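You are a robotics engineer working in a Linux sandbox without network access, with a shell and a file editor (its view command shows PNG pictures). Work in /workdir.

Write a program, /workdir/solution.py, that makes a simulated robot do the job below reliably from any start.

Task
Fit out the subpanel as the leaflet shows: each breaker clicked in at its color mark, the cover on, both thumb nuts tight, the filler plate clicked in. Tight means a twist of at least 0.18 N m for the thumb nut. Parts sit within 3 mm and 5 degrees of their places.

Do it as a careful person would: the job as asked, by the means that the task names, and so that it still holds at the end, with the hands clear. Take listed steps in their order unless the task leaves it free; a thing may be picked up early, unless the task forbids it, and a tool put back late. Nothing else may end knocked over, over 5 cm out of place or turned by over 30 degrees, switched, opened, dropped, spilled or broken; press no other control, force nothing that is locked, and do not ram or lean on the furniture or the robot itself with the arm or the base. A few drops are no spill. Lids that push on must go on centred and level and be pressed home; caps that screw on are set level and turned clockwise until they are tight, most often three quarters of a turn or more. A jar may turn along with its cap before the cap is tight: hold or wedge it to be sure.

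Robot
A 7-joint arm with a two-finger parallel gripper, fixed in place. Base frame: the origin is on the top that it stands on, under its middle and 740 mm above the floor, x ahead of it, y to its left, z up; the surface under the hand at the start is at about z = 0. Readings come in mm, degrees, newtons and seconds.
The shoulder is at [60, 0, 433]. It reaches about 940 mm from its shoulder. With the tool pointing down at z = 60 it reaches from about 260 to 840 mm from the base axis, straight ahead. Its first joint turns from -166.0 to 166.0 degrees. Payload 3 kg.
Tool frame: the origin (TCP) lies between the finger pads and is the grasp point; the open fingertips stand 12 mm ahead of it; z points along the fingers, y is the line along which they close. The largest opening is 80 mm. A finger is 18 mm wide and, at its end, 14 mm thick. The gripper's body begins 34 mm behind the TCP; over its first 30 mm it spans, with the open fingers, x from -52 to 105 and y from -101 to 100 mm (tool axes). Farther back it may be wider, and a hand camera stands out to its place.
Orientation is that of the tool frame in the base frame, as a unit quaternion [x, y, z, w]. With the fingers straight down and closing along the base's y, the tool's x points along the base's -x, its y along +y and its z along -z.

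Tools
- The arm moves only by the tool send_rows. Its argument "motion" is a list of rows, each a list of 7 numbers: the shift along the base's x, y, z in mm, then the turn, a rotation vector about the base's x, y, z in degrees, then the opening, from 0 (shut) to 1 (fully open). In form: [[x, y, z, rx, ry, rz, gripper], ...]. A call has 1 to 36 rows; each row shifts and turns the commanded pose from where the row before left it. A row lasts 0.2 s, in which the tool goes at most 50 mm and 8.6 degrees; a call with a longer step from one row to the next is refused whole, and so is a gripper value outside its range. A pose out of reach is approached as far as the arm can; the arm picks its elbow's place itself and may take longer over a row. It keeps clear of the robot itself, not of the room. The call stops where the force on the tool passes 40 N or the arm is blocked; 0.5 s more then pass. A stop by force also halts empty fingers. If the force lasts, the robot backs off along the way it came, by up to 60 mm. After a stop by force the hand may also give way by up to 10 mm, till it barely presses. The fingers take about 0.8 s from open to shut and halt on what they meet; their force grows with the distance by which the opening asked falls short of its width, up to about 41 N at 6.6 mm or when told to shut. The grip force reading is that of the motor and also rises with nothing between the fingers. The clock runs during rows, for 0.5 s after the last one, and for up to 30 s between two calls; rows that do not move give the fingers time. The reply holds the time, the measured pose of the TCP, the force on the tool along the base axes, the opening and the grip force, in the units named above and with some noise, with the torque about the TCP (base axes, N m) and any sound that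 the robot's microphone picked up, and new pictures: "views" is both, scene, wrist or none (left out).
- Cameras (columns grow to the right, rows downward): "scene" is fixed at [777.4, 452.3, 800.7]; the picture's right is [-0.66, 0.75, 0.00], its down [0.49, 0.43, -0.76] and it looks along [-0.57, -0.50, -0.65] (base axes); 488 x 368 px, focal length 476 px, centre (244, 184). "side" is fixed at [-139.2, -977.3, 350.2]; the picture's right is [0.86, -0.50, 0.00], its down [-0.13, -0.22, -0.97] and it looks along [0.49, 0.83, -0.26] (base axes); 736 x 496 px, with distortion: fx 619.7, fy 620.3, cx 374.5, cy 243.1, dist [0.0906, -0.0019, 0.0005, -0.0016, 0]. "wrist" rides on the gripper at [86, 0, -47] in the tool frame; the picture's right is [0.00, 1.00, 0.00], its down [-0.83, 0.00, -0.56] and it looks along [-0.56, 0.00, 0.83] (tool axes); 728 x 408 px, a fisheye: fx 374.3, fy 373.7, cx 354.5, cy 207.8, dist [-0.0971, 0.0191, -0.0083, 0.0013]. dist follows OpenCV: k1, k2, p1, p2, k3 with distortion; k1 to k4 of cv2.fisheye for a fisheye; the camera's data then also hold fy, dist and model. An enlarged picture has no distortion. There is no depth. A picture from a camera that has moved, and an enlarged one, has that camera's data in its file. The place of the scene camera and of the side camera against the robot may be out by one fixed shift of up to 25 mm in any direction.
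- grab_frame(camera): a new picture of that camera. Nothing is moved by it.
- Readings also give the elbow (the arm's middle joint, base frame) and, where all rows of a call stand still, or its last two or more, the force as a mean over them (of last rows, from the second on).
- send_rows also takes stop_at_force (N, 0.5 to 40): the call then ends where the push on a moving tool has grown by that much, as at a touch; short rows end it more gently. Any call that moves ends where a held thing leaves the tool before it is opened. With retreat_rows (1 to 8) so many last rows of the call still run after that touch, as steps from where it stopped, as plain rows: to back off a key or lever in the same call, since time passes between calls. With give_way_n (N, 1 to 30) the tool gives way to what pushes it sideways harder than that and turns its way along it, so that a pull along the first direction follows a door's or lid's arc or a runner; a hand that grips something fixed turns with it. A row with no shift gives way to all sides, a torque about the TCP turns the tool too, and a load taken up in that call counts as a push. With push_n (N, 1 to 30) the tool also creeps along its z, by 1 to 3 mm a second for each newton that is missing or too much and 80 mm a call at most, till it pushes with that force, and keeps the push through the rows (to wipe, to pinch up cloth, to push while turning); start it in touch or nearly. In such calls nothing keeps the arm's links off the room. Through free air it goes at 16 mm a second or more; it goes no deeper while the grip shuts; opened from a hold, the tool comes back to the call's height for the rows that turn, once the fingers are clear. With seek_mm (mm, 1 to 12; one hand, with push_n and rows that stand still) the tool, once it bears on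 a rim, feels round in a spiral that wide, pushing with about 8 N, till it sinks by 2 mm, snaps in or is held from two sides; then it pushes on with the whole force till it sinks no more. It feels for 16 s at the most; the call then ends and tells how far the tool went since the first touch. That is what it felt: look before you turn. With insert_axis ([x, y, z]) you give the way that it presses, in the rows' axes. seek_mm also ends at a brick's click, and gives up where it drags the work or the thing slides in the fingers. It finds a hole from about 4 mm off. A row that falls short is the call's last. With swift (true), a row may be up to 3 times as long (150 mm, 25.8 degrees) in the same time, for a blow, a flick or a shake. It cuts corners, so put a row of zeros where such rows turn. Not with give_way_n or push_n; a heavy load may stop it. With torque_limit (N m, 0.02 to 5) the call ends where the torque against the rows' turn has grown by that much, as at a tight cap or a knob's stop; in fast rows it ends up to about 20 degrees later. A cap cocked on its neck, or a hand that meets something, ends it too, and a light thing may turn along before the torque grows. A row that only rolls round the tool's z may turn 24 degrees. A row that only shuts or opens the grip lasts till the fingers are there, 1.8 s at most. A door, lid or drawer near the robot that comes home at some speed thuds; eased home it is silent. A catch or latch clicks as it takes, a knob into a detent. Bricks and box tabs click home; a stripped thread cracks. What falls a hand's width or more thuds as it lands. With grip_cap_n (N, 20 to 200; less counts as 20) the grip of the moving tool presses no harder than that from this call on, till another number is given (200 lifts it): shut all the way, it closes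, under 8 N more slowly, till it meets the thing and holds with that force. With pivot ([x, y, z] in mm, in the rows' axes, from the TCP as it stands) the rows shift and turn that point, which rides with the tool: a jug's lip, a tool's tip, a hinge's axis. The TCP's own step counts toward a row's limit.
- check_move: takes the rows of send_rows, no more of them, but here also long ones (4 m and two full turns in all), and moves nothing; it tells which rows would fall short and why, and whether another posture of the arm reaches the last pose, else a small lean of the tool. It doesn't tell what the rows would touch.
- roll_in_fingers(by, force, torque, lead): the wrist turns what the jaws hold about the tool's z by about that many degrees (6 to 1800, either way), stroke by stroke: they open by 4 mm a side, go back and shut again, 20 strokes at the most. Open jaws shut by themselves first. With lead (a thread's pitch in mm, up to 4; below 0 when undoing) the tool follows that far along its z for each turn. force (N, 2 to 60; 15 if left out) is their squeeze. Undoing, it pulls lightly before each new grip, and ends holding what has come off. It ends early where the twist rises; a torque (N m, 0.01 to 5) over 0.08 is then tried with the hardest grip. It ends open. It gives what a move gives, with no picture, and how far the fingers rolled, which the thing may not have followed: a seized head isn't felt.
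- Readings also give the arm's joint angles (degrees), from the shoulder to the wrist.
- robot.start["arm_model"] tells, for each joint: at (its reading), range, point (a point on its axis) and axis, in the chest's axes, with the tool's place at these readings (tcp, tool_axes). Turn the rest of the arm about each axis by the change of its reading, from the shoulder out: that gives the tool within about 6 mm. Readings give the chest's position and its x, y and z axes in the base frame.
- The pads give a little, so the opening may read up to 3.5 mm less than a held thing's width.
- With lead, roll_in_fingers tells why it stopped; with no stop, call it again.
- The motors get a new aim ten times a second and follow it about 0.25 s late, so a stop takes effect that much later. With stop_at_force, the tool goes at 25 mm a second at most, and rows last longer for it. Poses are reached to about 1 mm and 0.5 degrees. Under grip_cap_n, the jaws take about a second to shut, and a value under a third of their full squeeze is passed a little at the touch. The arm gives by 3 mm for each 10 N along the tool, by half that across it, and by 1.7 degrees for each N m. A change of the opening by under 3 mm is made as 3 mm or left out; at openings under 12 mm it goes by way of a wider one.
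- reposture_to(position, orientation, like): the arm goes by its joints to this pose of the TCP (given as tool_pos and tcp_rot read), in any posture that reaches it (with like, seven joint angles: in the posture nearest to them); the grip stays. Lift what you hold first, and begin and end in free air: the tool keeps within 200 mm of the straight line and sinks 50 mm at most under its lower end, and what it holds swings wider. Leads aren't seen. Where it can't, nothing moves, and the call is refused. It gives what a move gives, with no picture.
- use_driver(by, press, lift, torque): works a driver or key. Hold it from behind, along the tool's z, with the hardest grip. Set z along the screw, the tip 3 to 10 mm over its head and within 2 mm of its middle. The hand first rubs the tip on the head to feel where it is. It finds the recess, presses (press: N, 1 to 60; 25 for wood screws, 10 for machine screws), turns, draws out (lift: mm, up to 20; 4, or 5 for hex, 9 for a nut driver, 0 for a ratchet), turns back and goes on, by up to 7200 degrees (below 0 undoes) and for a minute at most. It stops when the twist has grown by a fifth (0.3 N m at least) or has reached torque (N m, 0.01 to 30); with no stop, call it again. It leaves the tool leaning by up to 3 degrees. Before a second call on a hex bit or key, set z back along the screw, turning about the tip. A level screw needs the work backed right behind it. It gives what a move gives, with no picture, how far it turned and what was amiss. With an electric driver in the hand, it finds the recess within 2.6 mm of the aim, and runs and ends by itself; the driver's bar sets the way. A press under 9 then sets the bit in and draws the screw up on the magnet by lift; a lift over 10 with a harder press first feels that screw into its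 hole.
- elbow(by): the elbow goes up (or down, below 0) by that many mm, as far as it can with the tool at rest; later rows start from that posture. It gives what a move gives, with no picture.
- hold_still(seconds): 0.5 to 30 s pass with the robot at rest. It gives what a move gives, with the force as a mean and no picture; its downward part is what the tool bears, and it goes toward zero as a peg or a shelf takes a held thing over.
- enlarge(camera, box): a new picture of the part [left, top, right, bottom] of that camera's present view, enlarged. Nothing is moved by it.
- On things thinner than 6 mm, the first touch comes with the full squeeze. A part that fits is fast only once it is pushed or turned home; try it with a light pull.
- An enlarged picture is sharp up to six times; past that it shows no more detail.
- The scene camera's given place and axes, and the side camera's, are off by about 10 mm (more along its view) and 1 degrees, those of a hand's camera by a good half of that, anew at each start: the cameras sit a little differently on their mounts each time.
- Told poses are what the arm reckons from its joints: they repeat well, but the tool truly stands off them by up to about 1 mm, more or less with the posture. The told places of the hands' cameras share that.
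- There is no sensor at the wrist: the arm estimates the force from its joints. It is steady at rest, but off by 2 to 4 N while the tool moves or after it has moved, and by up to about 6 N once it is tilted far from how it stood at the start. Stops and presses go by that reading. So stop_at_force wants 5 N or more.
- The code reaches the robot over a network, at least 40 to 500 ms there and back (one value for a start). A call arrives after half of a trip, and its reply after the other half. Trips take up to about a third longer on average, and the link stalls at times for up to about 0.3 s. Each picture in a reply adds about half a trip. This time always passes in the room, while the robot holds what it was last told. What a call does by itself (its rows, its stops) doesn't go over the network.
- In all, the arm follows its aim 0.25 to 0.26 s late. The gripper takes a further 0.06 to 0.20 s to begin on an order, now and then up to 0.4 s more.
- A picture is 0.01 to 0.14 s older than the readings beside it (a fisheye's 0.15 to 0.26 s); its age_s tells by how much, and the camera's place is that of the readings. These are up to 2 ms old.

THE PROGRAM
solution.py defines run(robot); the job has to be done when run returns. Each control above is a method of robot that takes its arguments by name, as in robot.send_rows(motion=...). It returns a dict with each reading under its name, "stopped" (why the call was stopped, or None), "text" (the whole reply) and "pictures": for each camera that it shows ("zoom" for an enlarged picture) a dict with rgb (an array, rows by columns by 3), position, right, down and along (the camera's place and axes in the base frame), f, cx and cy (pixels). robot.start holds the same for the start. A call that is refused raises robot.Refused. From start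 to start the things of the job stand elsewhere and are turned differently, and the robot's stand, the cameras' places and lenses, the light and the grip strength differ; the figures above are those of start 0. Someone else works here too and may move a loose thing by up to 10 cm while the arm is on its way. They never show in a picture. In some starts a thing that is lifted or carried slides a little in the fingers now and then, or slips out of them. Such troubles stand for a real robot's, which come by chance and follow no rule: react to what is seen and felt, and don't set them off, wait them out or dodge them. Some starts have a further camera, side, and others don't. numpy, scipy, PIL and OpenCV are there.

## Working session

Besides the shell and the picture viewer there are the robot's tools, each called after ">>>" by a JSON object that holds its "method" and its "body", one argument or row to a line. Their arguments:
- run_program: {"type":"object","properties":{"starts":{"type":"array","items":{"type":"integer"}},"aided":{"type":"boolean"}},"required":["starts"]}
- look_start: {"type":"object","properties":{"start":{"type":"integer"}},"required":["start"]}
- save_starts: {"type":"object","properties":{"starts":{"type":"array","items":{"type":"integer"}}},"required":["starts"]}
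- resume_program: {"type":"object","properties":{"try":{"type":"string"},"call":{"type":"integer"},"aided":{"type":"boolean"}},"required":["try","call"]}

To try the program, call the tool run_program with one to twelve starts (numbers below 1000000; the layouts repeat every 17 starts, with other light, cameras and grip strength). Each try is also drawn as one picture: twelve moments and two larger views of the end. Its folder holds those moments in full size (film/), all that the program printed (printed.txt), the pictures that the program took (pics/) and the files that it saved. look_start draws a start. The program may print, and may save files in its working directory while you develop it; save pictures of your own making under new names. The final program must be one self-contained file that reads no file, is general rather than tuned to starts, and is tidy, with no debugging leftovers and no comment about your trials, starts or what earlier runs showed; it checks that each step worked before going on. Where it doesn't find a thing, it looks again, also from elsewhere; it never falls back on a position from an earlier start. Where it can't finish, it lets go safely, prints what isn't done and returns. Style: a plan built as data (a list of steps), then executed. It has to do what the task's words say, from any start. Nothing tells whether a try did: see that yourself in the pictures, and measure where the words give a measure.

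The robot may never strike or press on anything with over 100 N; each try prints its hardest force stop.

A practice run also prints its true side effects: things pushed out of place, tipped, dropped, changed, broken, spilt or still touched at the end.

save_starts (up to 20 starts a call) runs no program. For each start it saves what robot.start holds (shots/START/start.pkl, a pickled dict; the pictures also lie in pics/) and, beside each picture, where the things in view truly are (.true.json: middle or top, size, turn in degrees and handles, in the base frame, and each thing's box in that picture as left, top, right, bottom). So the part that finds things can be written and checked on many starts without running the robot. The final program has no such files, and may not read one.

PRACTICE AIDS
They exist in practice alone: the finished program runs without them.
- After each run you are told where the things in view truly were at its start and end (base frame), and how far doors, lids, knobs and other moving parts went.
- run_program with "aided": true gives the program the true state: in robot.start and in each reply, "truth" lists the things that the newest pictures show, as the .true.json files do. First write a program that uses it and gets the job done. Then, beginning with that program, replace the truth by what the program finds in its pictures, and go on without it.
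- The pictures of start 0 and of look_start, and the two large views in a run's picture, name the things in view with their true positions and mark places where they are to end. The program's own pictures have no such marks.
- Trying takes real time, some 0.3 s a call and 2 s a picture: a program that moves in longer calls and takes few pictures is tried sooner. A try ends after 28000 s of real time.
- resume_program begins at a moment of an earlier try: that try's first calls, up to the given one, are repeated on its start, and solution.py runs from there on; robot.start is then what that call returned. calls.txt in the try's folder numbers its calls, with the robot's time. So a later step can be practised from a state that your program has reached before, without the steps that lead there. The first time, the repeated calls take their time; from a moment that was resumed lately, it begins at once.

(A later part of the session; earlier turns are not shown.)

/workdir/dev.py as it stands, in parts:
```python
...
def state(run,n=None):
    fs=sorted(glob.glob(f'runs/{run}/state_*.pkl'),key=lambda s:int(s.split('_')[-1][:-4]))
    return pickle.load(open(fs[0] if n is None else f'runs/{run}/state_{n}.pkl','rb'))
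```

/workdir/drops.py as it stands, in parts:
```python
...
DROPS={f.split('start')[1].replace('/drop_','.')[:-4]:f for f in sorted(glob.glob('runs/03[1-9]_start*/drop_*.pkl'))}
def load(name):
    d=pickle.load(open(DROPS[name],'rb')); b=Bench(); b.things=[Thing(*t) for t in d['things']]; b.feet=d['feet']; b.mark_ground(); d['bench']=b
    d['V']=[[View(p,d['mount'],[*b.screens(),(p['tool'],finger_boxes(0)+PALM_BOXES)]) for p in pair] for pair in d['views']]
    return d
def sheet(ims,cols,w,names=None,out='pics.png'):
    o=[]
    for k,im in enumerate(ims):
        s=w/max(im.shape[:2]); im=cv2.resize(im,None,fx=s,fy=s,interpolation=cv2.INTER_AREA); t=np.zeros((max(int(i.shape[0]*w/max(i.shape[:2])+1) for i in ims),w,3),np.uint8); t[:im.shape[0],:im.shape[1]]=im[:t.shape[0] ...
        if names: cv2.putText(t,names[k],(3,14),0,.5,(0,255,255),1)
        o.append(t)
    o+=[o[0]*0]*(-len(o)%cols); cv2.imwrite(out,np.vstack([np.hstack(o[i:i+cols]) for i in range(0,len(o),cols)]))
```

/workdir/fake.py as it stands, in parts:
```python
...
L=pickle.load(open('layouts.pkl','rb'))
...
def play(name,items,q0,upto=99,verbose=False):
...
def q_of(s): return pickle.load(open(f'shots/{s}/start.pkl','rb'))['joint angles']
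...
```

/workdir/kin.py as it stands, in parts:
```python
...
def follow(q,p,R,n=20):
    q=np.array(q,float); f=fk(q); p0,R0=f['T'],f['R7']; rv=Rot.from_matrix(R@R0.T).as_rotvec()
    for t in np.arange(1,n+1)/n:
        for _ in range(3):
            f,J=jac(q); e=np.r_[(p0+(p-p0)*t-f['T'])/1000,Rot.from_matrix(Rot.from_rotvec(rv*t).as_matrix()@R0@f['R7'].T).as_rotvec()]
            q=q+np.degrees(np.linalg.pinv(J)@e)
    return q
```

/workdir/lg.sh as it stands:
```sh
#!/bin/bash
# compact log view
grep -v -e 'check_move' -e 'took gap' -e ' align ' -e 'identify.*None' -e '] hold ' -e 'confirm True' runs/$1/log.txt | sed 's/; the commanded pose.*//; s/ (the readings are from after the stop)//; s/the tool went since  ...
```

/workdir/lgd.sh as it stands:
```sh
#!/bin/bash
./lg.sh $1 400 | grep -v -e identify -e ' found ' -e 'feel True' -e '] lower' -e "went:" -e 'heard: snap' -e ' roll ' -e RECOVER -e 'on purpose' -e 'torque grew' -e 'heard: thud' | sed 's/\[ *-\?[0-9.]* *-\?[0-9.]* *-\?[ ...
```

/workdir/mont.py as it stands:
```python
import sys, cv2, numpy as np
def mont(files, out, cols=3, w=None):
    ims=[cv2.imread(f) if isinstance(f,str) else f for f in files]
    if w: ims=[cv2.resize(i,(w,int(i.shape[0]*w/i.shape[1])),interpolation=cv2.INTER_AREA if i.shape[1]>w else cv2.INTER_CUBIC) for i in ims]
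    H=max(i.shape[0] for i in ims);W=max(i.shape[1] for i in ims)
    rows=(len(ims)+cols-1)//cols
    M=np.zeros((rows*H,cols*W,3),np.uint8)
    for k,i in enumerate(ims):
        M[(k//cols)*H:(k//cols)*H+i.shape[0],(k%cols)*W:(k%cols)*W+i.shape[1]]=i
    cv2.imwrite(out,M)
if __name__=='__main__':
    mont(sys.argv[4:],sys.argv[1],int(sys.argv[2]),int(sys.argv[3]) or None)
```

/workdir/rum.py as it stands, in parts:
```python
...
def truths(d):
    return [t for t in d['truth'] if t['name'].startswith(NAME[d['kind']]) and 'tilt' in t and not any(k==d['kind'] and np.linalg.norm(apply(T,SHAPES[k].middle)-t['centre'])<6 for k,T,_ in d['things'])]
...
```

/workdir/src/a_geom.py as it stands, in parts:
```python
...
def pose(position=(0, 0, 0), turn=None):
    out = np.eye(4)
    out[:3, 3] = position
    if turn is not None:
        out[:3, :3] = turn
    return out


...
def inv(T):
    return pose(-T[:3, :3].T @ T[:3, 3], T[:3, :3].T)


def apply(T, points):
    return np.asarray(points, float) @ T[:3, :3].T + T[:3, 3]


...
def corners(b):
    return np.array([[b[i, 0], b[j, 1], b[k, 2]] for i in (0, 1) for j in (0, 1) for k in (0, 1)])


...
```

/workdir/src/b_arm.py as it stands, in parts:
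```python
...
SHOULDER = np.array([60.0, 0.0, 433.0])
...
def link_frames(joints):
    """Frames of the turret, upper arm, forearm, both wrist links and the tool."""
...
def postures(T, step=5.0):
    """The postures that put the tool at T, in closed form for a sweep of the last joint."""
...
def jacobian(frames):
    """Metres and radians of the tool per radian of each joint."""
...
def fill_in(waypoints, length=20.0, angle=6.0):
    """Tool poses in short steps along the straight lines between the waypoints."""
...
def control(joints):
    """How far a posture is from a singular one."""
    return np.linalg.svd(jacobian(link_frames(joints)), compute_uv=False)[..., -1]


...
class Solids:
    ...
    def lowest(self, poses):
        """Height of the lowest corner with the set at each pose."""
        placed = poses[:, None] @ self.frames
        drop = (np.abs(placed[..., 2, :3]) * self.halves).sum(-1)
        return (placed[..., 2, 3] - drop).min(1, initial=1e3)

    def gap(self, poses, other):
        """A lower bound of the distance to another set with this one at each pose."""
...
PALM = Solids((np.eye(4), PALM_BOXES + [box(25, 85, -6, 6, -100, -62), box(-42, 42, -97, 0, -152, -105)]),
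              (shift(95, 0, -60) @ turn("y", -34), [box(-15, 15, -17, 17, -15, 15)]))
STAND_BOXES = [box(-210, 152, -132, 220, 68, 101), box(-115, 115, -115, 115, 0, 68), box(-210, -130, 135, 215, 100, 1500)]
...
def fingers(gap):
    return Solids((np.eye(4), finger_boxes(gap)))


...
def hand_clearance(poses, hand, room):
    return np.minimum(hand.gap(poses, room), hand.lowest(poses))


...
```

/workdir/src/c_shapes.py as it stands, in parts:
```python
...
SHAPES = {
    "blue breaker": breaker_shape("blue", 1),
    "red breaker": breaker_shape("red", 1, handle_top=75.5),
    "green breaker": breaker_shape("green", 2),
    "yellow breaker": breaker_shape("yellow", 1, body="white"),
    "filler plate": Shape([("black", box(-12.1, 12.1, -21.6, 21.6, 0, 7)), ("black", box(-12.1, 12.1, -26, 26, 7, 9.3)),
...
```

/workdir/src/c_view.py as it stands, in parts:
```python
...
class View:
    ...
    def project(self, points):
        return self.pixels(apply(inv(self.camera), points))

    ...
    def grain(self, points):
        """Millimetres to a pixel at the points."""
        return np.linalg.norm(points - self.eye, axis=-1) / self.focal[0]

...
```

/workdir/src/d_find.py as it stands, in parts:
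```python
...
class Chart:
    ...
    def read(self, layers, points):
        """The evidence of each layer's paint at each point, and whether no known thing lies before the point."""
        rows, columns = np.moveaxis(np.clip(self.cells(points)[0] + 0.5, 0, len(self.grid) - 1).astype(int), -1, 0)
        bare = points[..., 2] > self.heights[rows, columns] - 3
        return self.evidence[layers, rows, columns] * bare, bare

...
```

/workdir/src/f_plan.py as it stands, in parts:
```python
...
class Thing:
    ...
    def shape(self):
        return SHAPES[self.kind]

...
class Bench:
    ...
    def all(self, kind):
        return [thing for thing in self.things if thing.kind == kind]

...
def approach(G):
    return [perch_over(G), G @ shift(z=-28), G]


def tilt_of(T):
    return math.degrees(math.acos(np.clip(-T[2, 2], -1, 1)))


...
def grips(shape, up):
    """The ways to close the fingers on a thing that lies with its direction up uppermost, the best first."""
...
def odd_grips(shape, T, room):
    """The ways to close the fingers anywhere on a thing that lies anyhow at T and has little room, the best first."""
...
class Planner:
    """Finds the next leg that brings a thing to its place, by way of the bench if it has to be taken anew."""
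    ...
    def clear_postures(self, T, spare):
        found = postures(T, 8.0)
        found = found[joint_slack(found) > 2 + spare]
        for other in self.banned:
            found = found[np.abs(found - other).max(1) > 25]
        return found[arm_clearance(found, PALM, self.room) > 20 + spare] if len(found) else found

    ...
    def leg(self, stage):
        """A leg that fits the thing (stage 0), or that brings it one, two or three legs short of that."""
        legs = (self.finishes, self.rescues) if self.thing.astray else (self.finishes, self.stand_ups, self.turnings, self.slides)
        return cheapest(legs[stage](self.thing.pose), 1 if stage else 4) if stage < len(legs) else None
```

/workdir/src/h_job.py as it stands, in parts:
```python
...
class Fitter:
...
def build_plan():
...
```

```bash
cd /workdir; cp -r src src_032; cat > sing.py <<'E'
import sys
args=sys.argv[1:]; sys.argv=['x']
src=open('fake.py').read().split("if __name__")[0]
exec(src)
def rate(q):
    J=jacobian(link_frames(q)); return np.degrees(np.abs(np.linalg.pinv(J)[...,:3])).max(-2)/1000
OUT=[]
plain=Fitter.try_leg
def try_leg(f,step,t,leg,aside):
    G=t.pose@leg.grip.hold; T=leg.goal@leg.grip.hold
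    a=fill_in(approach(G),15,5); b=fill_in([G,*leg.way],15,5)[1:]; c=fill_in([leg.way[-1],T],8,5)[1:]
    p=follow(leg.posture,np.concatenate([a,b,c]))
    if len(p):
        p=p[0]; d=p[-len(c):]; OUT.append(f"{step.kind[0]}{'F' if leg.final else 's'} {rate(p[len(a)-2:len(a)])[:,2].max():.2f}/{rate(d)[:,2].max():.2f}({control(d).min()*1000:.0f})")
    return plain(f,step,t,leg,aside)
Fitter.try_leg=try_leg
for s in map(int,args):
    OUT.clear(); play(s,L[s],q_of(s)); print('   ',' '.join(OUT),flush=True)
E
(python3 sing.py 0 1 2 3 4 5 6 7 8 > s1.txt 2>&1 &  python3 sing.py 9 10 11 12 13 14 15 16 > s2.txt 2>&1; wait); cat s1.txt s2.txt
```

```text
0 looks1 t43 v10 b:F r:HUF g:UF r:UF b:UF y:UF c:F t:F t:F f:F t706 cpu27 
    bF 0.32/0.68(50) rs 0.20/0.38(87) rs 0.14/0.14(192) rF 0.57/0.66(51) gs 0.18/0.27(108) gF 0.36/0.72(48) rs 0.19/0.21(210) rF 0.51/0.58(57) bs 0.14/0.17(201) bF 0.60/0.43(70) ys 0.19/0.25(132) yF 0.15/0.46(68) cF 0.15/0.41(73) tF 0.16/0.27(117) tF 0.15/0.44(63) fF 0.10/0.47(68)
1 looks2 t45 v11 b:HUF r:UF g:F r:UF b:HUF y:UF c:F t:F t:F f:F t832 cpu51 
    bs 0.20/0.30(92) bs 0.20/0.18(220) bF 0.33/0.64(53) rs 0.11/0.39(81) rF 0.33/0.54(60) gF 0.12/0.71(49) rs 0.14/0.15(149) rF 0.13/0.20(115) bs 0.15/0.19(122) bs 0.17/0.15(197) bF 0.20/0.30(63) ys 0.14/0.15(189) yF 0.18/0.28(93) cF 0.22/0.28(113) tF 0.15/0.31(77) tF 0.19/0.21(115) fF 0.28/0.47(61)
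2 looks1 t42 v10 b:UF r:F g:DFAIL r:HUF b:DUF y:UF g:DHUF c:F t:F t:UF f:DF t903 cpu30 
    bs 0.17/0.24(166) bF 0.22/0.34(99) rF 0.15/0.26(115) gs 0.14/0.15(199) rs 0.15/0.21(95) rs 0.15/0.24(176) rF 0.22/0.34(90) bs 0.16/0.15(199) bs 0.14/0.16(139) bF 0.16/0.20(132) ys 0.14/0.16(184) yF 0.15/0.19(138) gs 0.15/0.14(181) gs 0.15/0.15(188) gs 0.13/0.15(131) gF 0.15/0.40(77) cF 0.21/0.13(176) tF 0.16/0.35(78) ts 0.54/0.16(201) tF 0.15/0.15(201) fs 0.37/0.16(124) fF 0.22/0.17(147)
3 looks2 t44 v11 b:UF r:UF g:HUF r:F b:HUF y:UF c:F t:F t:F f:F t830 cpu32 
    bs 0.09/0.32(104) bF 0.25/0.56(58) rs 0.15/0.19(210) rF 0.25/0.47(66) gs 0.16/0.18(166) gs 0.15/0.16(198) gF 0.18/0.37(91) rF 0.09/0.27(124) bs 0.22/0.19(131) bs 0.18/0.14(165) bF 0.14/0.23(110) ys 0.14/0.14(153) yF 0.20/0.28(92) cF 0.17/0.35(76) tF 0.14/0.27(86) tF 0.26/0.28(93) fF 0.15/0.27(110)
4 looks1 t42 v10 b:UF r:UF g:UF r:HUF b:DHUF y:UF c:F t:F t:F f:UF t884 cpu35 
    bs 0.20/0.16(207) bF 0.21/0.27(100) rs 0.17/0.19(220) rF 0.28/0.31(65) gs 0.16/0.16(203) gF 0.16/0.53(57) rs 0.22/0.35(86) rs 0.21/0.14(202) rF 0.18/0.52(62) bs 0.24/0.21(209) bs 0.21/0.20(114) bs 0.21/0.14(177) bF 0.16/1.11(31) ys 0.20/0.15(200) yF 0.19/0.76(45) cF 0.16/0.28(106) tF 0.20/0.24(105) tF 0.19/0.34(81) fs 0.15/0.40(76) fF 0.20/0.53(61)
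5 looks1 t41 v10 b:HUF r:F g:DDHUF r:F b:DHUF y:UF c:F t:UF t:UF f:UF t914 cpu34 
    bs 0.18/0.18(136) bs 0.20/0.18(223) bF 0.20/0.24(103) rF 0.15/0.23(141) gs 0.15/0.15(201) gs 0.15/0.16(207) gs 0.15/0.17(218) gs 0.18/0.15(193) gF 0.18/0.23(110) rF 0.14/0.20(178) bs 0.52/0.16(127) bs 0.16/0.16(164) bs 0.18/0.15(192) bF 0.18/0.18(153) ys 0.16/0.15(192) yF 0.18/0.18(190) cF 0.21/0.18(205) ts 0.34/0.19(223) tF 0.20/0.20(201) ts 0.37/0.17(198) tF 0.20/0.15(211) fs 0.27/0.22(144) fF 0.20/0.17(186)
6 looks2 t44 v11 b:HUF r:F g:HUF r:F b:HUF y:F c:F t:F t:F f:UF t806 cpu45 
    bs 0.19/0.18(169) bs 0.18/0.17(212) bF 0.23/0.27(96) rF 0.10/0.38(88) gs 0.15/0.29(84) gs 0.15/0.15(182) gF 0.22/0.27(94) rF 0.14/0.25(134) bs 0.15/0.22(97) bs 0.19/0.17(215) bF 0.19/0.24(103) yF 0.15/0.22(171) cF 0.21/0.13(158) tF 0.15/0.35(77) tF 0.15/0.16(147) fs 0.38/0.17(163) fF 0.16/0.20(139)
7 looks1 t41 v10 b:UF r:F g:HUF r:UF b:HUF y:HUF c:F t:F t:F f:F t853 cpu27 
    bs 0.16/0.16(198) bF 0.20/0.45(69) rF 0.11/0.68(51) gs 0.16/0.47(63) gs 0.17/0.11(207) gF 0.24/0.38(78) rs 0.18/0.18(219) rF 0.25/0.22(111) bs 0.15/0.28(129) bs 0.21/0.17(185) bF 0.17/0.44(63) ys 0.19/0.28(85) ys 0.18/0.16(179) yF 0.22/0.27(100) cF 0.18/0.17(132) tF 0.16/0.25(96) tF 0.16/0.26(100) fF 0.15/0.33(77)
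8 looks2 t44 v11 b:UF r:UF g:UF r:UF b:UF y:UF c:F t:F t:F f:F t786 cpu26 
    bs 0.19/0.11(200) bF 0.27/0.48(65) rs 0.16/0.16(192) rF 0.27/0.47(67) gs 0.15/0.16(195) gF 0.28/0.25(100) rs 0.16/0.17(208) rF 0.14/0.52(56) bs 0.18/0.12(171) bF 0.21/0.30(75) ys 0.14/0.16(203) yF 0.21/0.28(92) cF 0.23/0.26(118) tF 0.15/0.25(142) tF 0.15/0.28(98) fF 0.25/0.53(55)
9 looks2 t46 v11 b:UF r:F g:F r:UF b:HUF y:UF c:F t:F t:UF f:F t783 cpu21 
    bs 0.21/0.15(163) bF 0.15/0.24(108) rF 0.14/0.27(101) gF 0.15/0.24(136) rs 0.14/0.15(192) rF 0.22/0.22(109) bs 0.36/0.22(106) bs 0.18/0.14(154) bF 0.21/0.21(154) ys 0.18/0.15(162) yF 0.17/0.19(131) cF 0.21/0.13(176) tF 0.17/0.43(71) ts 0.28/0.18(196) tF 0.18/0.15(187) fF 0.15/0.19(210)
10 looks1 t42 v10 b:F r:HUF g:F r:HUF b:UF y:F c:F t:F t:F f:F t669 cpu40 
    bF 0.21/0.82(42) rs 0.17/0.27(126) rs 0.21/0.15(191) rF 0.22/0.97(37) gF 0.14/0.90(40) rs 0.21/0.79(32) rs 0.23/0.21(213) rF 0.50/0.57(58) bs 0.16/0.29(73) bF 0.19/0.60(55) yF 0.16/0.71(49) cF 0.20/0.56(59) tF 0.15/0.28(132) tF 0.15/0.37(74) fF 0.10/0.37(90)
11 looks2 t44 v11 b:UF r:F g:UF r:UF b:UF y:UF c:F t:F t:UF f:F t769 cpu18 
    bs 0.15/0.14(167) bF 0.21/0.25(95) rF 0.14/0.24(117) gs 0.14/0.15(164) gF 0.21/0.22(121) rs 0.15/0.14(158) rF 0.21/0.20(166) bs 0.22/0.15(158) bF 0.21/0.19(185) ys 0.14/0.15(133) yF 0.18/0.18(200) cF 0.22/0.19(206) tF 0.15/0.27(98) ts 0.23/0.19(221) tF 0.20/0.15(214) fF 0.21/0.17(188)
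12 looks1 t43 v10 b:F r:UF g:UF r:UF b:HUF y:UF c:F t:F t:F f:F t803 cpu32 
    bF 0.10/0.93(38) rs 0.16/0.17(208) rF 0.13/0.92(34) gs 0.20/0.17(209) gF 0.13/0.47(66) rs 0.20/0.15(187) rF 0.63/0.35(81) bs 0.21/0.42(71) bs 0.22/0.16(203) bF 0.73/0.40(76) ys 0.16/0.17(205) yF 0.73/0.38(78) cF 0.22/0.28(100) tF 0.15/0.38(70) tF 0.15/0.32(83) fF 0.10/0.36(91)
13 looks2 t44 v11 b:UF r:UF g:HUF r:HUF b:HUF y:UF c:F t:UF t:UF f:UF t933 cpu36 
    bs 0.21/0.58(61) bF 0.25/0.31(83) rs 0.14/0.26(169) rF 0.25/0.39(76) gs 0.15/0.15(183) gs 0.14/0.18(86) gF 0.15/0.22(121) rs 0.16/0.16(203) rs 0.17/0.16(198) rF 0.16/0.26(107) bs 0.19/0.20(202) bs 0.20/0.17(202) bF 0.20/0.19(169) ys 0.12/0.22(190) yF 0.20/0.18(171) cF 0.23/0.19(209) ts 0.40/0.18(191) tF 0.20/0.20(194) ts 0.50/0.20(162) tF 0.21/0.15(213) fs 0.31/0.22(140) fF 0.20/0.17(217)
14 looks1 t42 v10 b:UF r:UF g:FAIL r:HUF b:UF y:HUF g:DHUF c:F t:F t:UF f:F t905 cpu34 
    bs 0.15/0.14(153) bF 0.14/0.39(87) rs 0.14/0.15(195) rF 0.18/0.27(103) rs 0.14/0.17(218) rs 0.15/0.14(133) rF 0.18/0.22(128) bs 0.16/0.15(196) bF 0.19/0.25(111) ys 0.15/0.17(215) ys 0.14/0.15(125) yF 0.18/0.19(142) gs 0.16/0.15(198) gs 0.15/0.19(158) gs 0.16/0.15(139) gF 0.19/0.25(122) cF 0.19/0.21(114) tF 0.27/0.85(39) ts 0.24/0.15(187) tF 0.18/0.20(197) fF 0.15/0.18(134)
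15 looks1 t48 v12 b:UF r:F g:HUF r:F b:UF y:UF c:UF t:F t:UF f:UF t827 cpu36 
    bs 0.15/0.15(170) bF 0.16/0.30(70) rF 0.15/0.27(101) gs 0.15/0.16(208) gs 0.15/0.16(102) gF 0.16/0.24(118) rF 0.14/0.22(141) bs 0.16/0.16(211) bF 0.16/0.21(174) ys 0.15/0.15(145) yF 0.15/0.20(144) cs 0.24/0.20(130) cF 0.19/0.21(185) tF 0.17/0.34(80) ts 0.30/0.23(152) tF 0.22/0.16(223) fs 0.29/0.24(119) fF 0.22/0.19(196)
16 looks2 t44 v11 b:HUF r:F g:HUF r:UF b:HUF y:UF c:F t:F t:UF f:F t873 cpu36 
    bs 0.15/0.25(122) bs 0.15/0.17(213) bF 0.30/0.38(76) rF 0.10/0.49(70) gs 0.14/0.39(82) gs 0.19/0.17(209) gF 0.30/0.24(108) rs 0.21/0.15(166) rF 0.22/0.27(100) bs 0.17/0.24(100) bs 0.17/0.14(154) bF 0.20/0.25(128) ys 0.14/0.14(167) yF 0.19/0.23(145) cF 0.20/0.14(155) tF 0.15/0.37(72) ts 0.20/0.17(197) tF 0.17/0.17(141) fF 0.15/0.35(77)
```

```bash
cd /workdir; cat drops.py rum.py rum.sh resc.py; cat src/c_view.py; ./lgd.sh 032_start5021 | grep -v -e ' LEG ' -e 'STEP.*True' | head -24; python3 -c "
import pickle; d=pickle.load(open('runs/032_start5020/drop_7.pkl','rb')); print([t for t in d['truth'] if 'twenty' in t['name']])"
```

```text
exec(open('dev.py').read())
DROPS={f.split('start')[1].replace('/drop_','.')[:-4]:f for f in sorted(glob.glob('runs/03[1-9]_start*/drop_*.pkl'))}
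def load(name):
    d=pickle.load(open(DROPS[name],'rb')); b=Bench(); b.things=[Thing(*t) for t in d['things']]; b.feet=d['feet']; b.mark_ground(); d['bench']=b
    d['V']=[[View(p,d['mount'],[*b.screens(),(p['tool'],finger_boxes(0)+PALM_BOXES)]) for p in pair] for pair in d['views']]
    return d
def sheet(ims,cols,w,names=None,out='pics.png'):
    o=[]
    for k,im in enumerate(ims):
        s=w/max(im.shape[:2]); im=cv2.resize(im,None,fx=s,fy=s,interpolation=cv2.INTER_AREA); t=np.zeros((max(int(i.shape[0]*w/max(i.shape[:2])+1) for i in ims),w,3),np.uint8); t[:im.shape[0],:im.shape[1]]=im[:t.shape[0],:w]
        if names: cv2.putText(t,names[k],(3,14),0,.5,(0,255,255),1)
        o.append(t)
    o+=[o[0]*0]*(-len(o)%cols); cv2.imwrite(out,np.vstack([np.hstack(o[i:i+cols]) for i in range(0,len(o),cols)]))
exec(open('drops.py').read())
import os
NAME={v:k for k,v in KIND.items()}; NAME['cover']='subpanel c'
def truths(d):
    return [t for t in d['truth'] if t['name'].startswith(NAME[d['kind']]) and 'tilt' in t and not any(k==d['kind'] and np.linalg.norm(apply(T,SHAPES[k].middle)-t['centre'])<6 for k,T,_ in d['things'])]
def find(d):
    h=d['half']; C=[Chart(p[0],d['point'],h+40,h/90,d['point'][2],d['bench'].things) for p in d['V']]
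    global R; R=Rummage(SHAPES[d['kind']],C); return R.locate(d['point']*[1,1,0]+box(-h,h,-h,h,0,150))
if __name__=='__main__':
    ims=[];names=[]; out={}
    for n in sys.argv[2:] or DROPS:
        d=load(n); t0=time.process_time(); r=find(d); T=r[-1]; sh=SHAPES[d['kind']]; m=apply(T,sh.middle); out[n]=r
        tr=min(truths(d),key=lambda t:np.linalg.norm(m-t['centre']),default=None)
        print(n,f"{d['kind']:15s} {time.process_time()-t0:4.1f}s ev {r[0]:6.0f} share {r[1]:.2f} sup {r[2]:.2f} tilt {np.degrees(np.arccos(T[2,2])):3.0f}",(tr['tilt'],(m-tr['centre']).round(1)) if tr else None,'' if os.environ.get('V') is None else [(int(x[0]),round(x[2],2),int(np.degrees(np.arccos(x[3][2,2]))),int(np.linalg.norm(apply(x[3],sh.middle)-m))) for x in R.results],flush=True)
    pickle.dump(out,open(sys.argv[1],'wb'))
#!/bin/bash
export OMP_NUM_THREADS=1 OPENBLAS_NUM_THREADS=1
a=(); b=(); k=0; for n in "$@"; do if ((k%2)); then b+=($n); else a+=($n); fi; k=$((k+1)); done
python3 rum.py /tmp/a.pkl ${a[@]} > /tmp/a.txt 2>&1 & python3 rum.py /tmp/b.pkl ${b[@]} > /tmp/b.txt 2>&1; wait; cat /tmp/a.txt /tmp/b.txt | sed 's/array//g; s/np.float64//g' | sort
exec(open('rum.py').read().split("if __name__")[0])
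found=pickle.load(open('found.pkl','rb')); plan=[s for s in build_plan() if isinstance(s,Fitting)]
for n in (sys.argv[2:] or list(found)[int(sys.argv[1])::2]):
    d=load(n); ev,share,sup,T=found[n]; sh=SHAPES[d['kind']]
    if share<.1: continue
    rest=sh.settled(T); m=apply(T,sh.middle); resting=abs(apply(rest,sh.middle)[2]-m[2])<4.5 and apart(rest,T)[1]<(2 if d['kind']=='cover' else 7)
    P=[t for t in d['bench'].things if t.kind=='panel'][0].pose
    th=Thing(d['kind'],rest if resting else T,astray=not resting); d['bench'].add(th)
    step=[s for s in plan if s.kind==d['kind'] and not any(t.fitted and apart(t.pose,P@s.places[0])[0]<9 for t in d['bench'].things)][0]
    pl=Planner(d['bench'],th,[P@p for p in step.places]); t0=time.process_time(); out='NONE'
    for stage in range(4):
        leg=pl.leg(stage)
        if leg: out=f'stage {stage} w {leg.grip.width:.0f} play {leg.grip.play:.0f} cost {leg.grip.cost:.0f}/{leg.cost:.0f} tilt {tilt_of(th.pose@leg.grip.hold):.0f}->{tilt_of(leg.goal@leg.grip.hold):.0f} up {leg.goal[2,:3].round(1)} at {leg.grip.hold[:3,3].round()}'; break
    print(n,d['kind'],'astray' if th.astray else 'rest',apply(inv(P),m).round(),T[2,:3].round(1),len(odd_grips(sh,T,pl.room)) if th.astray else '',out,f'{time.process_time()-t0:.0f}s',flush=True)


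# --------------------------------------------------------------------------
# Pictures
# --------------------------------------------------------------------------

CAMERA_ON_TOOL = shift(86, 0, -47) @ turn("y", -34.2) @ turn("z", 90)


class View:
    """A picture of the wrist camera.

    mount corrects the camera's told place; screens are (pose, boxes) pairs that hide what is behind them."""

    def __init__(self, picture, mount, screens=()):
        self.screens = list(screens)
        self.rgb = picture["rgb"]
        self.size = np.array(self.rgb.shape[1::-1])
        axes = np.array([picture["right"], picture["down"], picture["along"]], float).T
        self.told = pose(picture["position"], square_up(axes))
        self.camera = self.told @ mount
        self.focal = np.array([picture["f"], picture.get("fy", picture["f"])])
        self.centre = np.array([picture["cx"], picture["cy"]])
        self.fisheye = picture["dist"] if picture.get("model") == "fisheye" else None
        self.smooth = cv2.GaussianBlur(self.rgb.astype(np.float32), (0, 0), 0.8)

    @property
    def eye(self):
        return self.camera[:3, 3]

    def pixels(self, points):
        """Where points in the camera's frame show."""
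        if self.fisheye is None:
            return self.centre + self.focal * points[..., :2] / np.maximum(points[..., 2:], 1e-3)
        off_axis = np.maximum(np.linalg.norm(points[..., :2], axis=-1, keepdims=True), 1e-9)
        angle = np.minimum(np.arctan2(off_axis, points[..., 2:]), 1.4)
        bent = angle * np.polyval([*self.fisheye[::-1], 1], angle ** 2)
        return self.centre + self.focal * points[..., :2] * bent / off_axis

    def project(self, points):
        return self.pixels(apply(inv(self.camera), points))

    def shows(self, pixels, margin=3):
        return ((pixels > margin) & (pixels < self.size - 1 - margin)).all(-1)

    def hides(self, points):
        hidden = np.zeros(points.shape[:-1], bool)
        for T, boxes in self.screens:
            back = inv(T)
            hidden |= rays_blocked(apply(back, self.eye), apply(back, points), boxes, slack=-1.5)
        return hidden

    def grain(self, points):
        """Millimetres to a pixel at the points."""
        return np.linalg.norm(points - self.eye, axis=-1) / self.focal[0]

    def sample(self, pixels):
        """Colours at an array of pixels with two leading dimensions."""
        return cv2.remap(self.smooth, pixels.astype(np.float32), None, cv2.INTER_LINEAR,
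                         borderMode=cv2.BORDER_REPLICATE)
DROP red breaker at [ 97. -7. 143.] of 12 20
TRUTH 1 [('twenty-a', [267, -282, 63], [32, -42, 63], 93)]
129 rummage [ 300. -303.] 180 3 [3017.4 0.19 0.31] [ 267.3 -283.8 66.1] [ 1. -0. -0.05] err [ 0.3 -1.8 3.1]
138 rummage [ 267. -284.] 88 3 [3070.28 0.18 0.46] [ 267.5 -282.8 63.1] [ 1. -0. -0.05] err [ 0.5 -0.8 0.1]
138 seek red breaker ['red breaker'] -> [] [(([ 352., -569., 38.]), False), (([ 267., -283., 63.]), True)]
 #180 ['out of reach, approached as far as the arm can: row 4 (row 4: joint 4 at its end (1 is at the shoulder); short by 15.0 mm and 0.0 degrees)']
 #231 ['the held thing left the tool
DROP green breaker at [ 93. 6. 142.] of 11 17
TRUTH 3 [('double b', [227, -462, 37], [212, -83, 37], 0)]
246 rummage [ 274. -452.] 180 3 [18763.51 0.69 0.37] [ 225.4 -460.3 36.9] [-0. -0.01 1. ] err [-1.6 1.7 -0.1]
255 rummage [ 225. -460.] 88 3 [19639.68 0.72 0.37] [ 225.1 -462.1 37.7] [ 0.01 -0.01 1. ] err [-1.9 -0.1 0.7]
255 seek green breaker ['green breaker'] -> [] [(([ 225., -462., 37.]), False)]
DROP red breaker at [ 63. -60. 143.] of 10 13
TRUTH 5 [('twenty-a', [365, -316, 77], [66, 55, 77], 143)]
344 rummage [ 280. -276.] 180 3 [1612.83 0.16 0.2 ] [ 334.2 -373.4 35.5] [ 0.02 0.79 -0.62] err [-30.8 -57.4 -41.5]
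366 rummage [ 309. -250.] 180 3 [1412.3 0.16 0.19] [ 336.8 -369.2 49.7] [ 0.06 -0.82 -0.57] err [-28.2 -53.2 -27.3]
614 seek red breaker ['red breaker'] -> ['red breaker'] []
614 STEP the red breaker at slot 5 False real 3718
614 STEP pressing the breakers home catches 3 -> 3
DROP cover at [-206. 44. 142.] of 15 24
TRUTH 7 [('subpanel', [351, -48, 74], [-202, 42, 74], 28), ('twenty-a', [365, -316, 77], [66, 55, 77], 143)]
642 rummage [381. -94.] 258 3 [78444.05 0.63 0.33] [352.2 -49. 74.8] [0.46 0.01 0.89] err [ 1.2 -1. 0.8]
651 rummage [352. -49.] 185 3 [76324.95 0.62 0.33] [352.1 -46.9 74.1] [0.45 0. 0.89] err [1.1 1.1 0.1]
651 seek cover ['cover'] -> [] [(([352., -47., 74.]), True)]
[{'name': 'twenty-amp breaker', 'centre': [400.0, 236.0, 77.0], 'size': [25.0, 76.0, 76.0], 'yaw': 0.0, 'tilt': 127, 'foot_top_z': [24.0, 131.0]}, {'name': 'twenty-amp breaker', 'centre': [665.0, 335.0, 38.0], 'size': [25.0, 76.0, 76.0], 'yaw': -19.0, 'tilt': 0, 'foot_top_z': [0.0, 76.0]}]
```

```bash
cd /workdir; cat > t20.py <<'E'
exec(open('rum.py').read().split("if __name__")[0])
# list drops whose true thing lies in the panel
for n in DROPS:
    d=pickle.load(open(DROPS[n],'rb'))
    if 'breaker' not in d['kind']: continue
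    P=[T for k,T,_ in d['things'] if k=='panel'][0]
    for t in truths(d):
        l=apply(inv(P),t['centre'])
        if abs(l[0])<140 and abs(l[1])<115: print(n,d['kind'][:5],round(d['half']),len(d['views']),l.round(),t['tilt'],t['yaw'],end=' | ')
E
python3 t20.py
```

```text
5000.1 blue  170 3 [-78. -17.  63.] 94 0.0 | 5002.1 green 170 3 [ 57. -28.  86.] 16 -139.0 | 5002.2 red b 170 3 [119. -58.  78.] 90 -90.0 | 5002.3 blue  170 3 [ 72. -19. 124.] 71 -59.0 | 5003.1 red b 170 3 [ 94. -32.  61.] 79 -34.0 | 5003.2 blue  170 3 [117. -67. 115.] 28 0.0 | 5005.1 red b 170 3 [-36. -37.  84.] 11 -86.0 | 5005.3 red b 170 3 [ 82. -46.  58.] 104 0.0 | 5005.3 red b 170 3 [-36. -37.  84.] 11 -86.0 | 5008.1 blue  170 3 [-29. -43.  78.] 90 -119.0 | 5008.2 red b 170 3 [ 65. -43.  64.] 90 -103.0 | 5008.3 green 170 3 [ 92. -21.  96.] 69 -80.0 | 5009.1 red b 170 3 [-1. 78. 66.] 48 90.0 | 5009.2 green 170 3 [-18. -26.  76.] 137 13.0 | 5009.3 red b 170 3 [ 40. -23.  88.] 71 6.0 | 5009.3 red b 170 3 [-1. 78. 66.] 48 90.0 | 5011.2 blue  170 3 [ 46. -16.  62.] 91 -90.0 | 5011.3 yello 170 3 [ 42. -57.  77.] 79 -92.0 | 5012.3 red b 180 3 [ 8. 64. 63.] 90 -85.0 | 5012.4 red b 88 3 [ 8. 64. 63.] 90 -85.0 | 5012.5 red b 180 3 [ 8. 64. 63.] 90 -85.0 | 5012.6 red b 88 3 [ 8. 64. 63.] 90 -85.0 | 5014.1 green 180 3 [-14.  64.  92.] 49 75.0 | 5014.10 red b 185 3 [47. 67. 63.] 88 174.0 | 5014.2 green 88 3 [-14.  64.  92.] 49 75.0 | 5014.3 red b 180 3 [64. 34. 84.] 131 -82.0 | 5014.4 red b 88 3 [64. 34. 84.] 131 -82.0 | 5014.5 red b 180 3 [64. 34. 84.] 131 -82.0 | 5014.6 red b 88 3 [64. 34. 84.] 131 -82.0 | 5014.7 blue  180 3 [ 24. -33.  82.] 21 -79.0 | 5014.8 blue  88 3 [ 24. -33.  82.] 21 -79.0 | 5014.9 red b 258 3 [47. 67. 63.] 88 174.0 | 5015.1 red b 180 3 [ 18. -57.  88.] 74 -109.0 | 5015.10 blue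  88 3 [ 64. -60.  62.] 74 0.0 | 5015.11 blue  180 3 [ 64. -59.  62.] 74 0.0 | 5015.12 blue  88 3 [ 64. -59.  62.] 74 0.0 | 5015.13 blue  180 3 [ 64. -59.  62.] 74 0.0 | 5015.14 blue  88 3 [ 64. -59.  62.] 74 0.0 | 5015.15 blue  180 3 [ 64. -58.  61.] 75 0.0 | 5015.16 blue  88 3 [ 64. -58.  61.] 75 0.0 | 5015.17 blue  258 3 [ 68. -64.  63.] 72 0.0 | 5015.18 blue  185 3 [ 68. -64.  63.] 72 0.0 | 5015.19 blue  258 3 [ 71. -63.  63.] 73 0.0 | 5015.2 red b 88 2 [ 18. -57.  88.] 74 -109.0 | 5015.20 blue  185 3 [ 71. -63.  63.] 73 0.0 | 5015.21 blue  258 3 [ 72. -62.  62.] 73 0.0 | 5015.22 blue  185 3 [ 72. -62.  62.] 73 0.0 | 5015.23 blue  258 3 [ 74. -62.  62.] 73 0.0 | 5015.24 blue  185 3 [ 74. -62.  62.] 73 0.0 | 5015.3 red b 180 3 [ 18. -57.  88.] 74 -109.0 | 5015.4 red b 88 3 [ 18. -57.  88.] 74 -109.0 | 5015.5 blue  180 3 [ 64. -60.  62.] 74 0.0 | 5015.6 blue  88 3 [ 64. -60.  62.] 74 0.0 | 5015.7 blue  180 3 [ 64. -60.  62.] 74 0.0 | 5015.8 blue  88 3 [ 64. -60.  62.] 74 0.0 | 5015.9 blue  180 3 [ 64. -60.  62.] 74 0.0 | 5018.1 green 180 3 [-12.  73.  83.] 108 0.0 | 5018.2 green 88 3 [-12.  73.  83.] 108 0.0 | 5020.10 red b 88 3 [ 21. -55.  61.] 87 90.0 | 5020.11 red b 180 3 [ 21. -55.  61.] 87 90.0 | 5020.12 red b 88 3 [ 21. -55.  61.] 87 90.0 | 5020.13 red b 180 3 [ 21. -55.  61.] 87 90.0 | 5020.14 red b 88 3 [ 21. -55.  61.] 87 90.0 | 5020.15 red b 180 3 [ 21. -55.  61.] 87 90.0 | 5020.16 red b 88 3 [ 21. -55.  61.] 87 90.0 | 5020.17 red b 258 3 [ 21. -55.  61.] 87 90.0 | 5020.18 red b 185 3 [ 21. -55.  61.] 87 90.0 | 5020.7 red b 180 3 [ 49. -74.  77.] 127 0.0 | 5020.8 red b 180 3 [ 49. -74.  77.] 127 0.0 | 5020.9 red b 180 3 [ 21. -55.  61.] 87 90.0 | 5021.1 red b 180 3 [ 32. -42.  63.] 93 180.0 | 5021.10 red b 185 3 [79. 55. 77.] 143 -90.0 | 5021.11 red b 258 3 [79.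 61. 77.] 160 -90.0 | 5021.12 red b 185 3 [79. 61. 77.] 160 -90.0 | 5021.13 red b 258 3 [79. 61. 77.] 160 -90.0 | 5021.14 red b 185 3 [79. 61. 77.] 160 -90.0 | 5021.15 red b 258 3 [79. 62. 65.] 167 -90.0 | 5021.16 red b 185 3 [79. 62. 65.] 167 -90.0 | 5021.17 red b 258 3 [79. 62. 65.] 167 -90.0 | 5021.18 red b 185 3 [79. 62. 65.] 167 -90.0 | 5021.19 red b 258 3 [79. 62. 65.] 167 -90.0 | 5021.2 red b 88 3 [ 32. -42.  63.] 93 180.0 | 5021.20 red b 185 3 [79. 62. 65.] 167 -90.0 | 5021.21 red b 258 3 [79. 62. 66.] 170 -89.0 | 5021.22 red b 185 3 [79. 62. 66.] 170 -89.0 | 5021.5 red b 180 3 [66. 55. 77.] 143 -90.0 | 5021.6 red b 180 3 [66. 55. 77.] 143 -90.0 | 5021.7 red b 258 3 [66. 55. 77.] 143 -90.0 | 5021.8 red b 185 3 [66. 55. 77.] 143 -90.0 | 5021.9 red b 258 3 [79. 55. 77.] 143 -90.0 | 5023.1 red b 180 3 [-118.   85.  130.] 0 43.0 | 5023.2 red b 88 3 [-118.   85.  130.] 0 43.0 | 5023.5 blue  180 3 [ 78. -47.  77.] 133 -33.0 | 5023.6 blue  180 3 [ 78. -47.  77.] 133 -33.0 | 5023.7 blue  88 3 [ 78. -47.  77.] 133 -33.0 | 
```

```bash
cd /workdir; sed -i 's/finger_boxes(0)+PALM/finger_boxes(d.get("gap",0))+PALM/' drops.py; cat > t21.py <<'E'
exec(open('rum.py').read().split("if __name__")[0])
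ims=[];names=[]
for n in sys.argv[1:]:
    d=load(n); P=d['bench'].all('panel')[0].pose
    t=min(truths(d),key=lambda t:np.linalg.norm(apply(inv(P),t['centre'])[:2]))
    for p in d['V']:
        v=p[0]; u=v.project(np.array(t['centre'],float)); r=int(85/v.grain(np.array(t['centre'],float)))
        im=(255*(v.rgb[:,:,::-1]/255.)**.6).astype(np.uint8); im=cv2.copyMakeBorder(im,r*2,r*2,r*2,r*2,0)
        x,y=(u+2*r).astype(int); ims.append(im[y-r:y+r,x-r:x+r].copy()); names.append(f'{n} {t["tilt"]} {v.rgb.shape[0]}px r{r}')
    while len(ims)%3: ims.append(ims[-1]*0); names.append('')
sheet(ims,6,250,names)
E
python3 t21.py 5014.5 5015.3 5015.8 5020.8 5021.6 5023.7
```

```text
(no output)
```

View /workdir/pics.png

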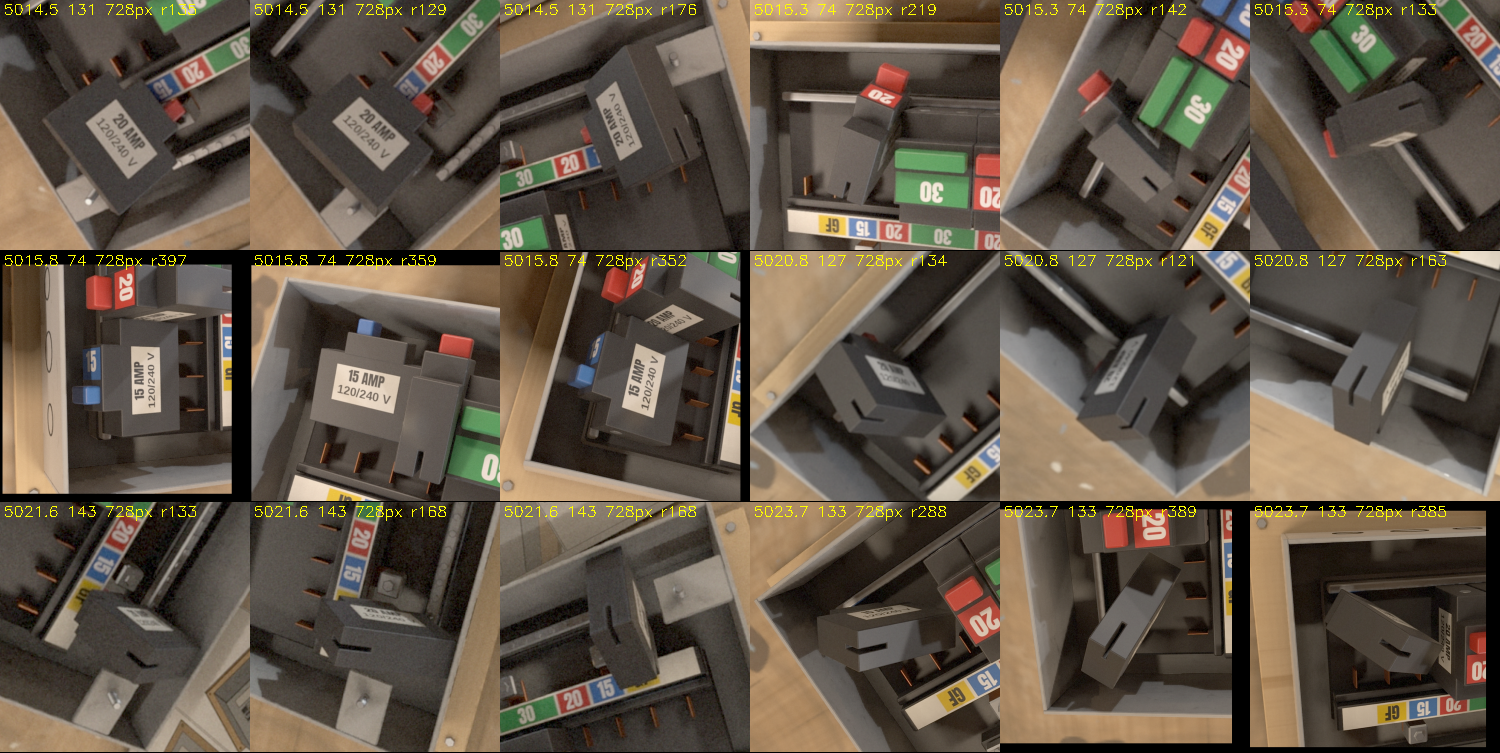

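```bash
cd /workdir; cat > nl.py <<'E'
exec(open('dev.py').read())
def setup(run,n):
    st=state(run,n); b=Bench(); b.things=[Thing(*t) for t in st['things']]; b.feet=st['firm']; b.ground=st['ground']; return b
CASES={'a':('032_start5013',594,'filler plate',10),'b':('032_start5019',310,'thumb nut',8),'c':('032_start5022',535,'filler plate',10),'d':('032_start5023',536,'blue breaker',4)}
def case(c):
    run,n,kind,k=CASES[c]; b=setup(run,n); P=b.all('panel')[0].pose; step=build_plan()[k if k<6 else k-1+(k==8)*2 if k==8 else 10]
    step=[s for s in build_plan() if isinstance(s,Fitting) and s.kind==kind][-1]
    th=[t for t in b.all(kind) if not t.fitted][-1]
    return b,P,step,th
if __name__=='__main__':
  for c in sys.argv[1:]:
    b,P,step,th=case(c); pl=Planner(b,th,[P@p for p in step.places])
    L=b.all('leaflet')[0]
    print(c,th.kind,th.astray,(inv(P)@th.pose).round(2)[:3],'leaflet',apply(inv(P),apply(L.pose,corners(L.shape.bulk[0]))).round()[::2].tolist(),'reach',np.linalg.norm((th.middle-SHOULDER)[:2]))
    up=th.pose[2,:3]*(np.abs(th.pose[2,:3])==np.abs(th.pose[2,:3]).max())
    gs=odd_grips(th.shape,th.pose,pl.room) if th.astray else grips(th.shape,tuple(np.sign(up)))
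    print(len(gs),'grips')
    rows=[]
    for g in gs[:400]:
        G=th.pose@g.hold; poses=fill_in(approach(G),14); j=fingers(g.opening)
        rows.append((round(hand_clearance(poses,PALM,pl.room).min()),round(j.gap(poses,pl.room).min()),round(j.lowest(poses).min()),len(pl.clear_postures(G,0)),len(postures(G,8.)),round(tilt_of(G)),round(g.width)))
    print(sorted(rows,reverse=True)[:8])
    for s in range(4):
        t0=time.time(); leg=pl.leg(s); print(s,bool(leg),pl.effort,round(time.time()-t0,1),end='; ')
    print()
E
python3 nl.py a b c d; ./lg.sh 032_start5023 | grep -A8 '^\[518'
```

```text
a filler plate False [[ -0.07  -1.     0.    14.47]
 [  1.    -0.07   0.   175.79]
 [  0.     0.     1.     0.  ]] leaflet [[-114.0, 185.0, 6.0], [-120.0, 336.0, 270.0], [306.0, 202.0, 5.0], [300.0, 353.0, 269.0]] reach 532.2285649996721
44 grips
[(-19, 8, 12, 0, 18, 13, 4), (-19, 5, 12, 0, 70, 22, 4), (-21, 5, 12, 34, 39, 13, 4), (-22, 5, 12, 15, 21, 0, 4), (-24, 5, 12, 33, 39, 13, 4), (-25, 10, 12, 0, 17, 22, 4), (-25, 5, 12, 0, 67, 27, 4), (-26, 5, 12, 0, 75, 22, 4)]
0 False 0 0.0; 1 False 0 0.8; 2 False 0 0.1; 3 False 0 3.8; 
b thumb nut False [[  0.    -1.     0.    71.95]
 [  1.     0.     0.   167.87]
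 [  0.     0.     1.     0.  ]] leaflet [[-209.0, 208.0, 2.0], [-206.0, 357.0, 267.0], [211.0, 199.0, 2.0], [214.0, 348.0, 267.0]] reach 425.3265304687199
132 grips
[(-13, 20, 2, 0, 17, 22, 25), (-15, 19, 2, 0, 53, 13, 25), (-17, 19, 2, 0, 18, 27, 25), (-19, 21, 2, 21, 21, 13, 25), (-19, 6, 2, 21, 21, 13, 25), (-19, 6, 2, 21, 21, 13, 25), (-22, 23, 3, 23, 37, 0, 25), (-22, 8, 3, 28, 38, 0, 25)]
0 False 0 0.2; 1 False 0 1.9; 2 False 0 0.0; 3 False 0 0.0; 
c filler plate True [[ -0.53  -0.84   0.13 172.12]
 [ -0.49   0.42   0.76  33.49]
 [ -0.69   0.34  -0.63  25.09]] leaflet [[-159.0, 146.0, 5.0], [-168.0, 298.0, 269.0], [260.0, 170.0, 5.0], [252.0, 321.0, 268.0]] reach 435.5010168160111
0 grips
[]
0 False 0 0.0; 1 False 0 1.4; 2 False 0 0.0; 3 False 0 0.0; 
d blue breaker False [[   0.01   -0.      1.   -262.4 ]
 [   1.      0.     -0.01   90.02]
 [   0.      1.      0.     38.  ]] leaflet [[-272.0, 202.0, 5.0], [-264.0, 353.0, 269.0], [147.0, 179.0, 5.0], [155.0, 330.0, 269.0]] reach 348.1738071710737
20 grips
[(-5, 27, 34, 37, 37, 22, 64), (-5, 27, 34, 32, 38, 22, 64), (-5, 27, 33, 33, 35, 27, 64), (-5, 27, 33, 26, 35, 27, 64), (-6, 27, 36, 45, 49, 0, 64), (-6, 27, 36, 41, 44, 0, 64), (-6, 27, 34, 37, 45, 13, 64), (-6, 27, 34, 36, 48, 13, 64)]
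0 False 0 0.0; 1 False 0 0.2; 2 False 0 0.2; 3 False 0 0.0; 
[518 t1113 p100] rummage [399.  61.] 88 3 [4865.73    0.53    0.43] [400.2  60.1  32.1] [ 0.    0.38 -0.92] err [ 1.2 -0.9  0.1]
[518 t1113 p100] seek blue breaker ['blue breaker'] -> [] [(([400.,  60.,  32.]), True)]
[518 t1113 p100] LEG the blue breaker at slot 6 stage cost 1 tilt 0 w 25 [400.  60.  32.] -> [400.  89.  75.] [ 14.  14.  -2. 163.   7.   3.  96.] 2.3
[533 t1153 p101] lower -8.31 off [-0.25  0.54] [-0.6 -0.2 -0.8]
[536 t1157 p101] NO LEG the blue breaker at slot 6
[536 t1157 p101] STEP the blue breaker at slot 6 False real 3171
[536 t1157 p101] LEG the yellow breaker at slot 7 stage cost 35 tilt 22 w 42 [ 186. -553.   12.] -> [ 175. -425.    0.] [-109.   48.   27.   98.   -8.
[553 t1195 p103] lower 1.66 off [-0.4   0.16] [ 1.2 -1.4  3.2]
[556 t1199 p103] LEG the yellow breaker at slot 7 final cost 33 tilt 0 w 42 [ 175. -425.   37.] -> [ 280. -214.   40.] [-74.  21.  -1. 147.   2.  12. 
DROP yellow breaker at [145. -49. 142.] of 12 16
the yellow breaker at slot 7: dropped on purpose
```

```bash
cd /workdir; cat > paths.py <<'E'
import sys
args=sys.argv[1:]; sys.argv=['x']
exec(open('fake.py').read().split("if __name__")[0])
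def rate(q):
    J=jacobian(link_frames(q)); return np.degrees(np.abs(np.linalg.pinv(J)[...,:3])).max(-2)/1000
OUT=[]; TR=[]
plain=Fitter.try_leg
def try_leg(f,step,t,leg,aside):
    G=t.pose@leg.grip.hold; T=leg.goal@leg.grip.hold
    a=fill_in(approach(G),15,5); b=fill_in([G,*leg.way],15,5)[1:]; c=fill_in([leg.way[-1],T],8,5)[1:]
    p=follow(leg.posture,np.concatenate([a,b,c]))
    if len(p) and leg.final: OUT.append(f"{step.kind[0]}{rate(p[0][-len(c):])[:,2].max():.2f}")
    if leg.grip.width: TR.append((t.kind,leg.final,np.array([apply(X@inv(leg.grip.hold),t.shape.middle) for X in [G,*leg.way]])))
    return plain(f,step,t,leg,aside)
Fitter.try_leg=try_leg
for s in map(int,args):
    OUT.clear(); TR.clear(); f=play(s,L[s],q_of(s)); print('   ',' '.join(OUT),flush=True)
    pickle.dump((TR,L[s]),open(f'/tmp/tr{s}.pkl','wb'))
E
cat > pathpic.py <<'E'
exec(open('dev.py').read())
COL={'blue':(255,80,0),'red ':(0,0,255),'gree':(0,160,0),'yell':(0,200,220),'thum':(0,120,200),'fill':(0,0,0),'cove':(140,140,140)}
ims=[]
for s in range(17):
    TR,items=pickle.load(open(f'/tmp/tr{s}.pkl','rb')); P=inv([T for k,T in items if k=='panel'][0]); im=np.full((250,320,3),255,np.uint8)
    px=lambda p:(apply(P,p)[:,:2]*[1,-1]*.3+[130,120]).round().astype(np.int32)
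    for k,T in items:
        if k in('panel','leaflet'): cv2.polylines(im,[cv2.convexHull(px(apply(T,corners(SHAPES[k].bounds))))],True,(90,90,90),1)
    cv2.polylines(im,[cv2.convexHull(px(corners(STAND_BOXES[0])))],True,(200,200,200),1)
    for k,final,p in TR: cv2.polylines(im,[px(p)],False,COL[k[:4]],1+final,cv2.LINE_AA)
    cv2.putText(im,str(s),(3,14),0,.5,(0,0,0),1); cv2.rectangle(im,(0,0),(319,249),(0,0,0)); ims.append(im)
ims+=[ims[0]*0]*3; cv2.imwrite('pics.png',np.vstack([np.hstack(ims[i:i+5]) for i in range(0,20,5)]))
E
cat > paths.sh <<'E'
export OMP_NUM_THREADS=1 OPENBLAS_NUM_THREADS=1
python3 paths.py 0 1 2 3 4 5 6 7 8 > s1.txt 2>&1 &  python3 paths.py 9 10 11 12 13 14 15 16 > s2.txt 2>&1; wait; cat s1.txt s2.txt | sed 's/looks. t.. v..//' | paste - -; python3 pathpic.py
E
bash paths.sh > /dev/null
```

```text
(no output)
```

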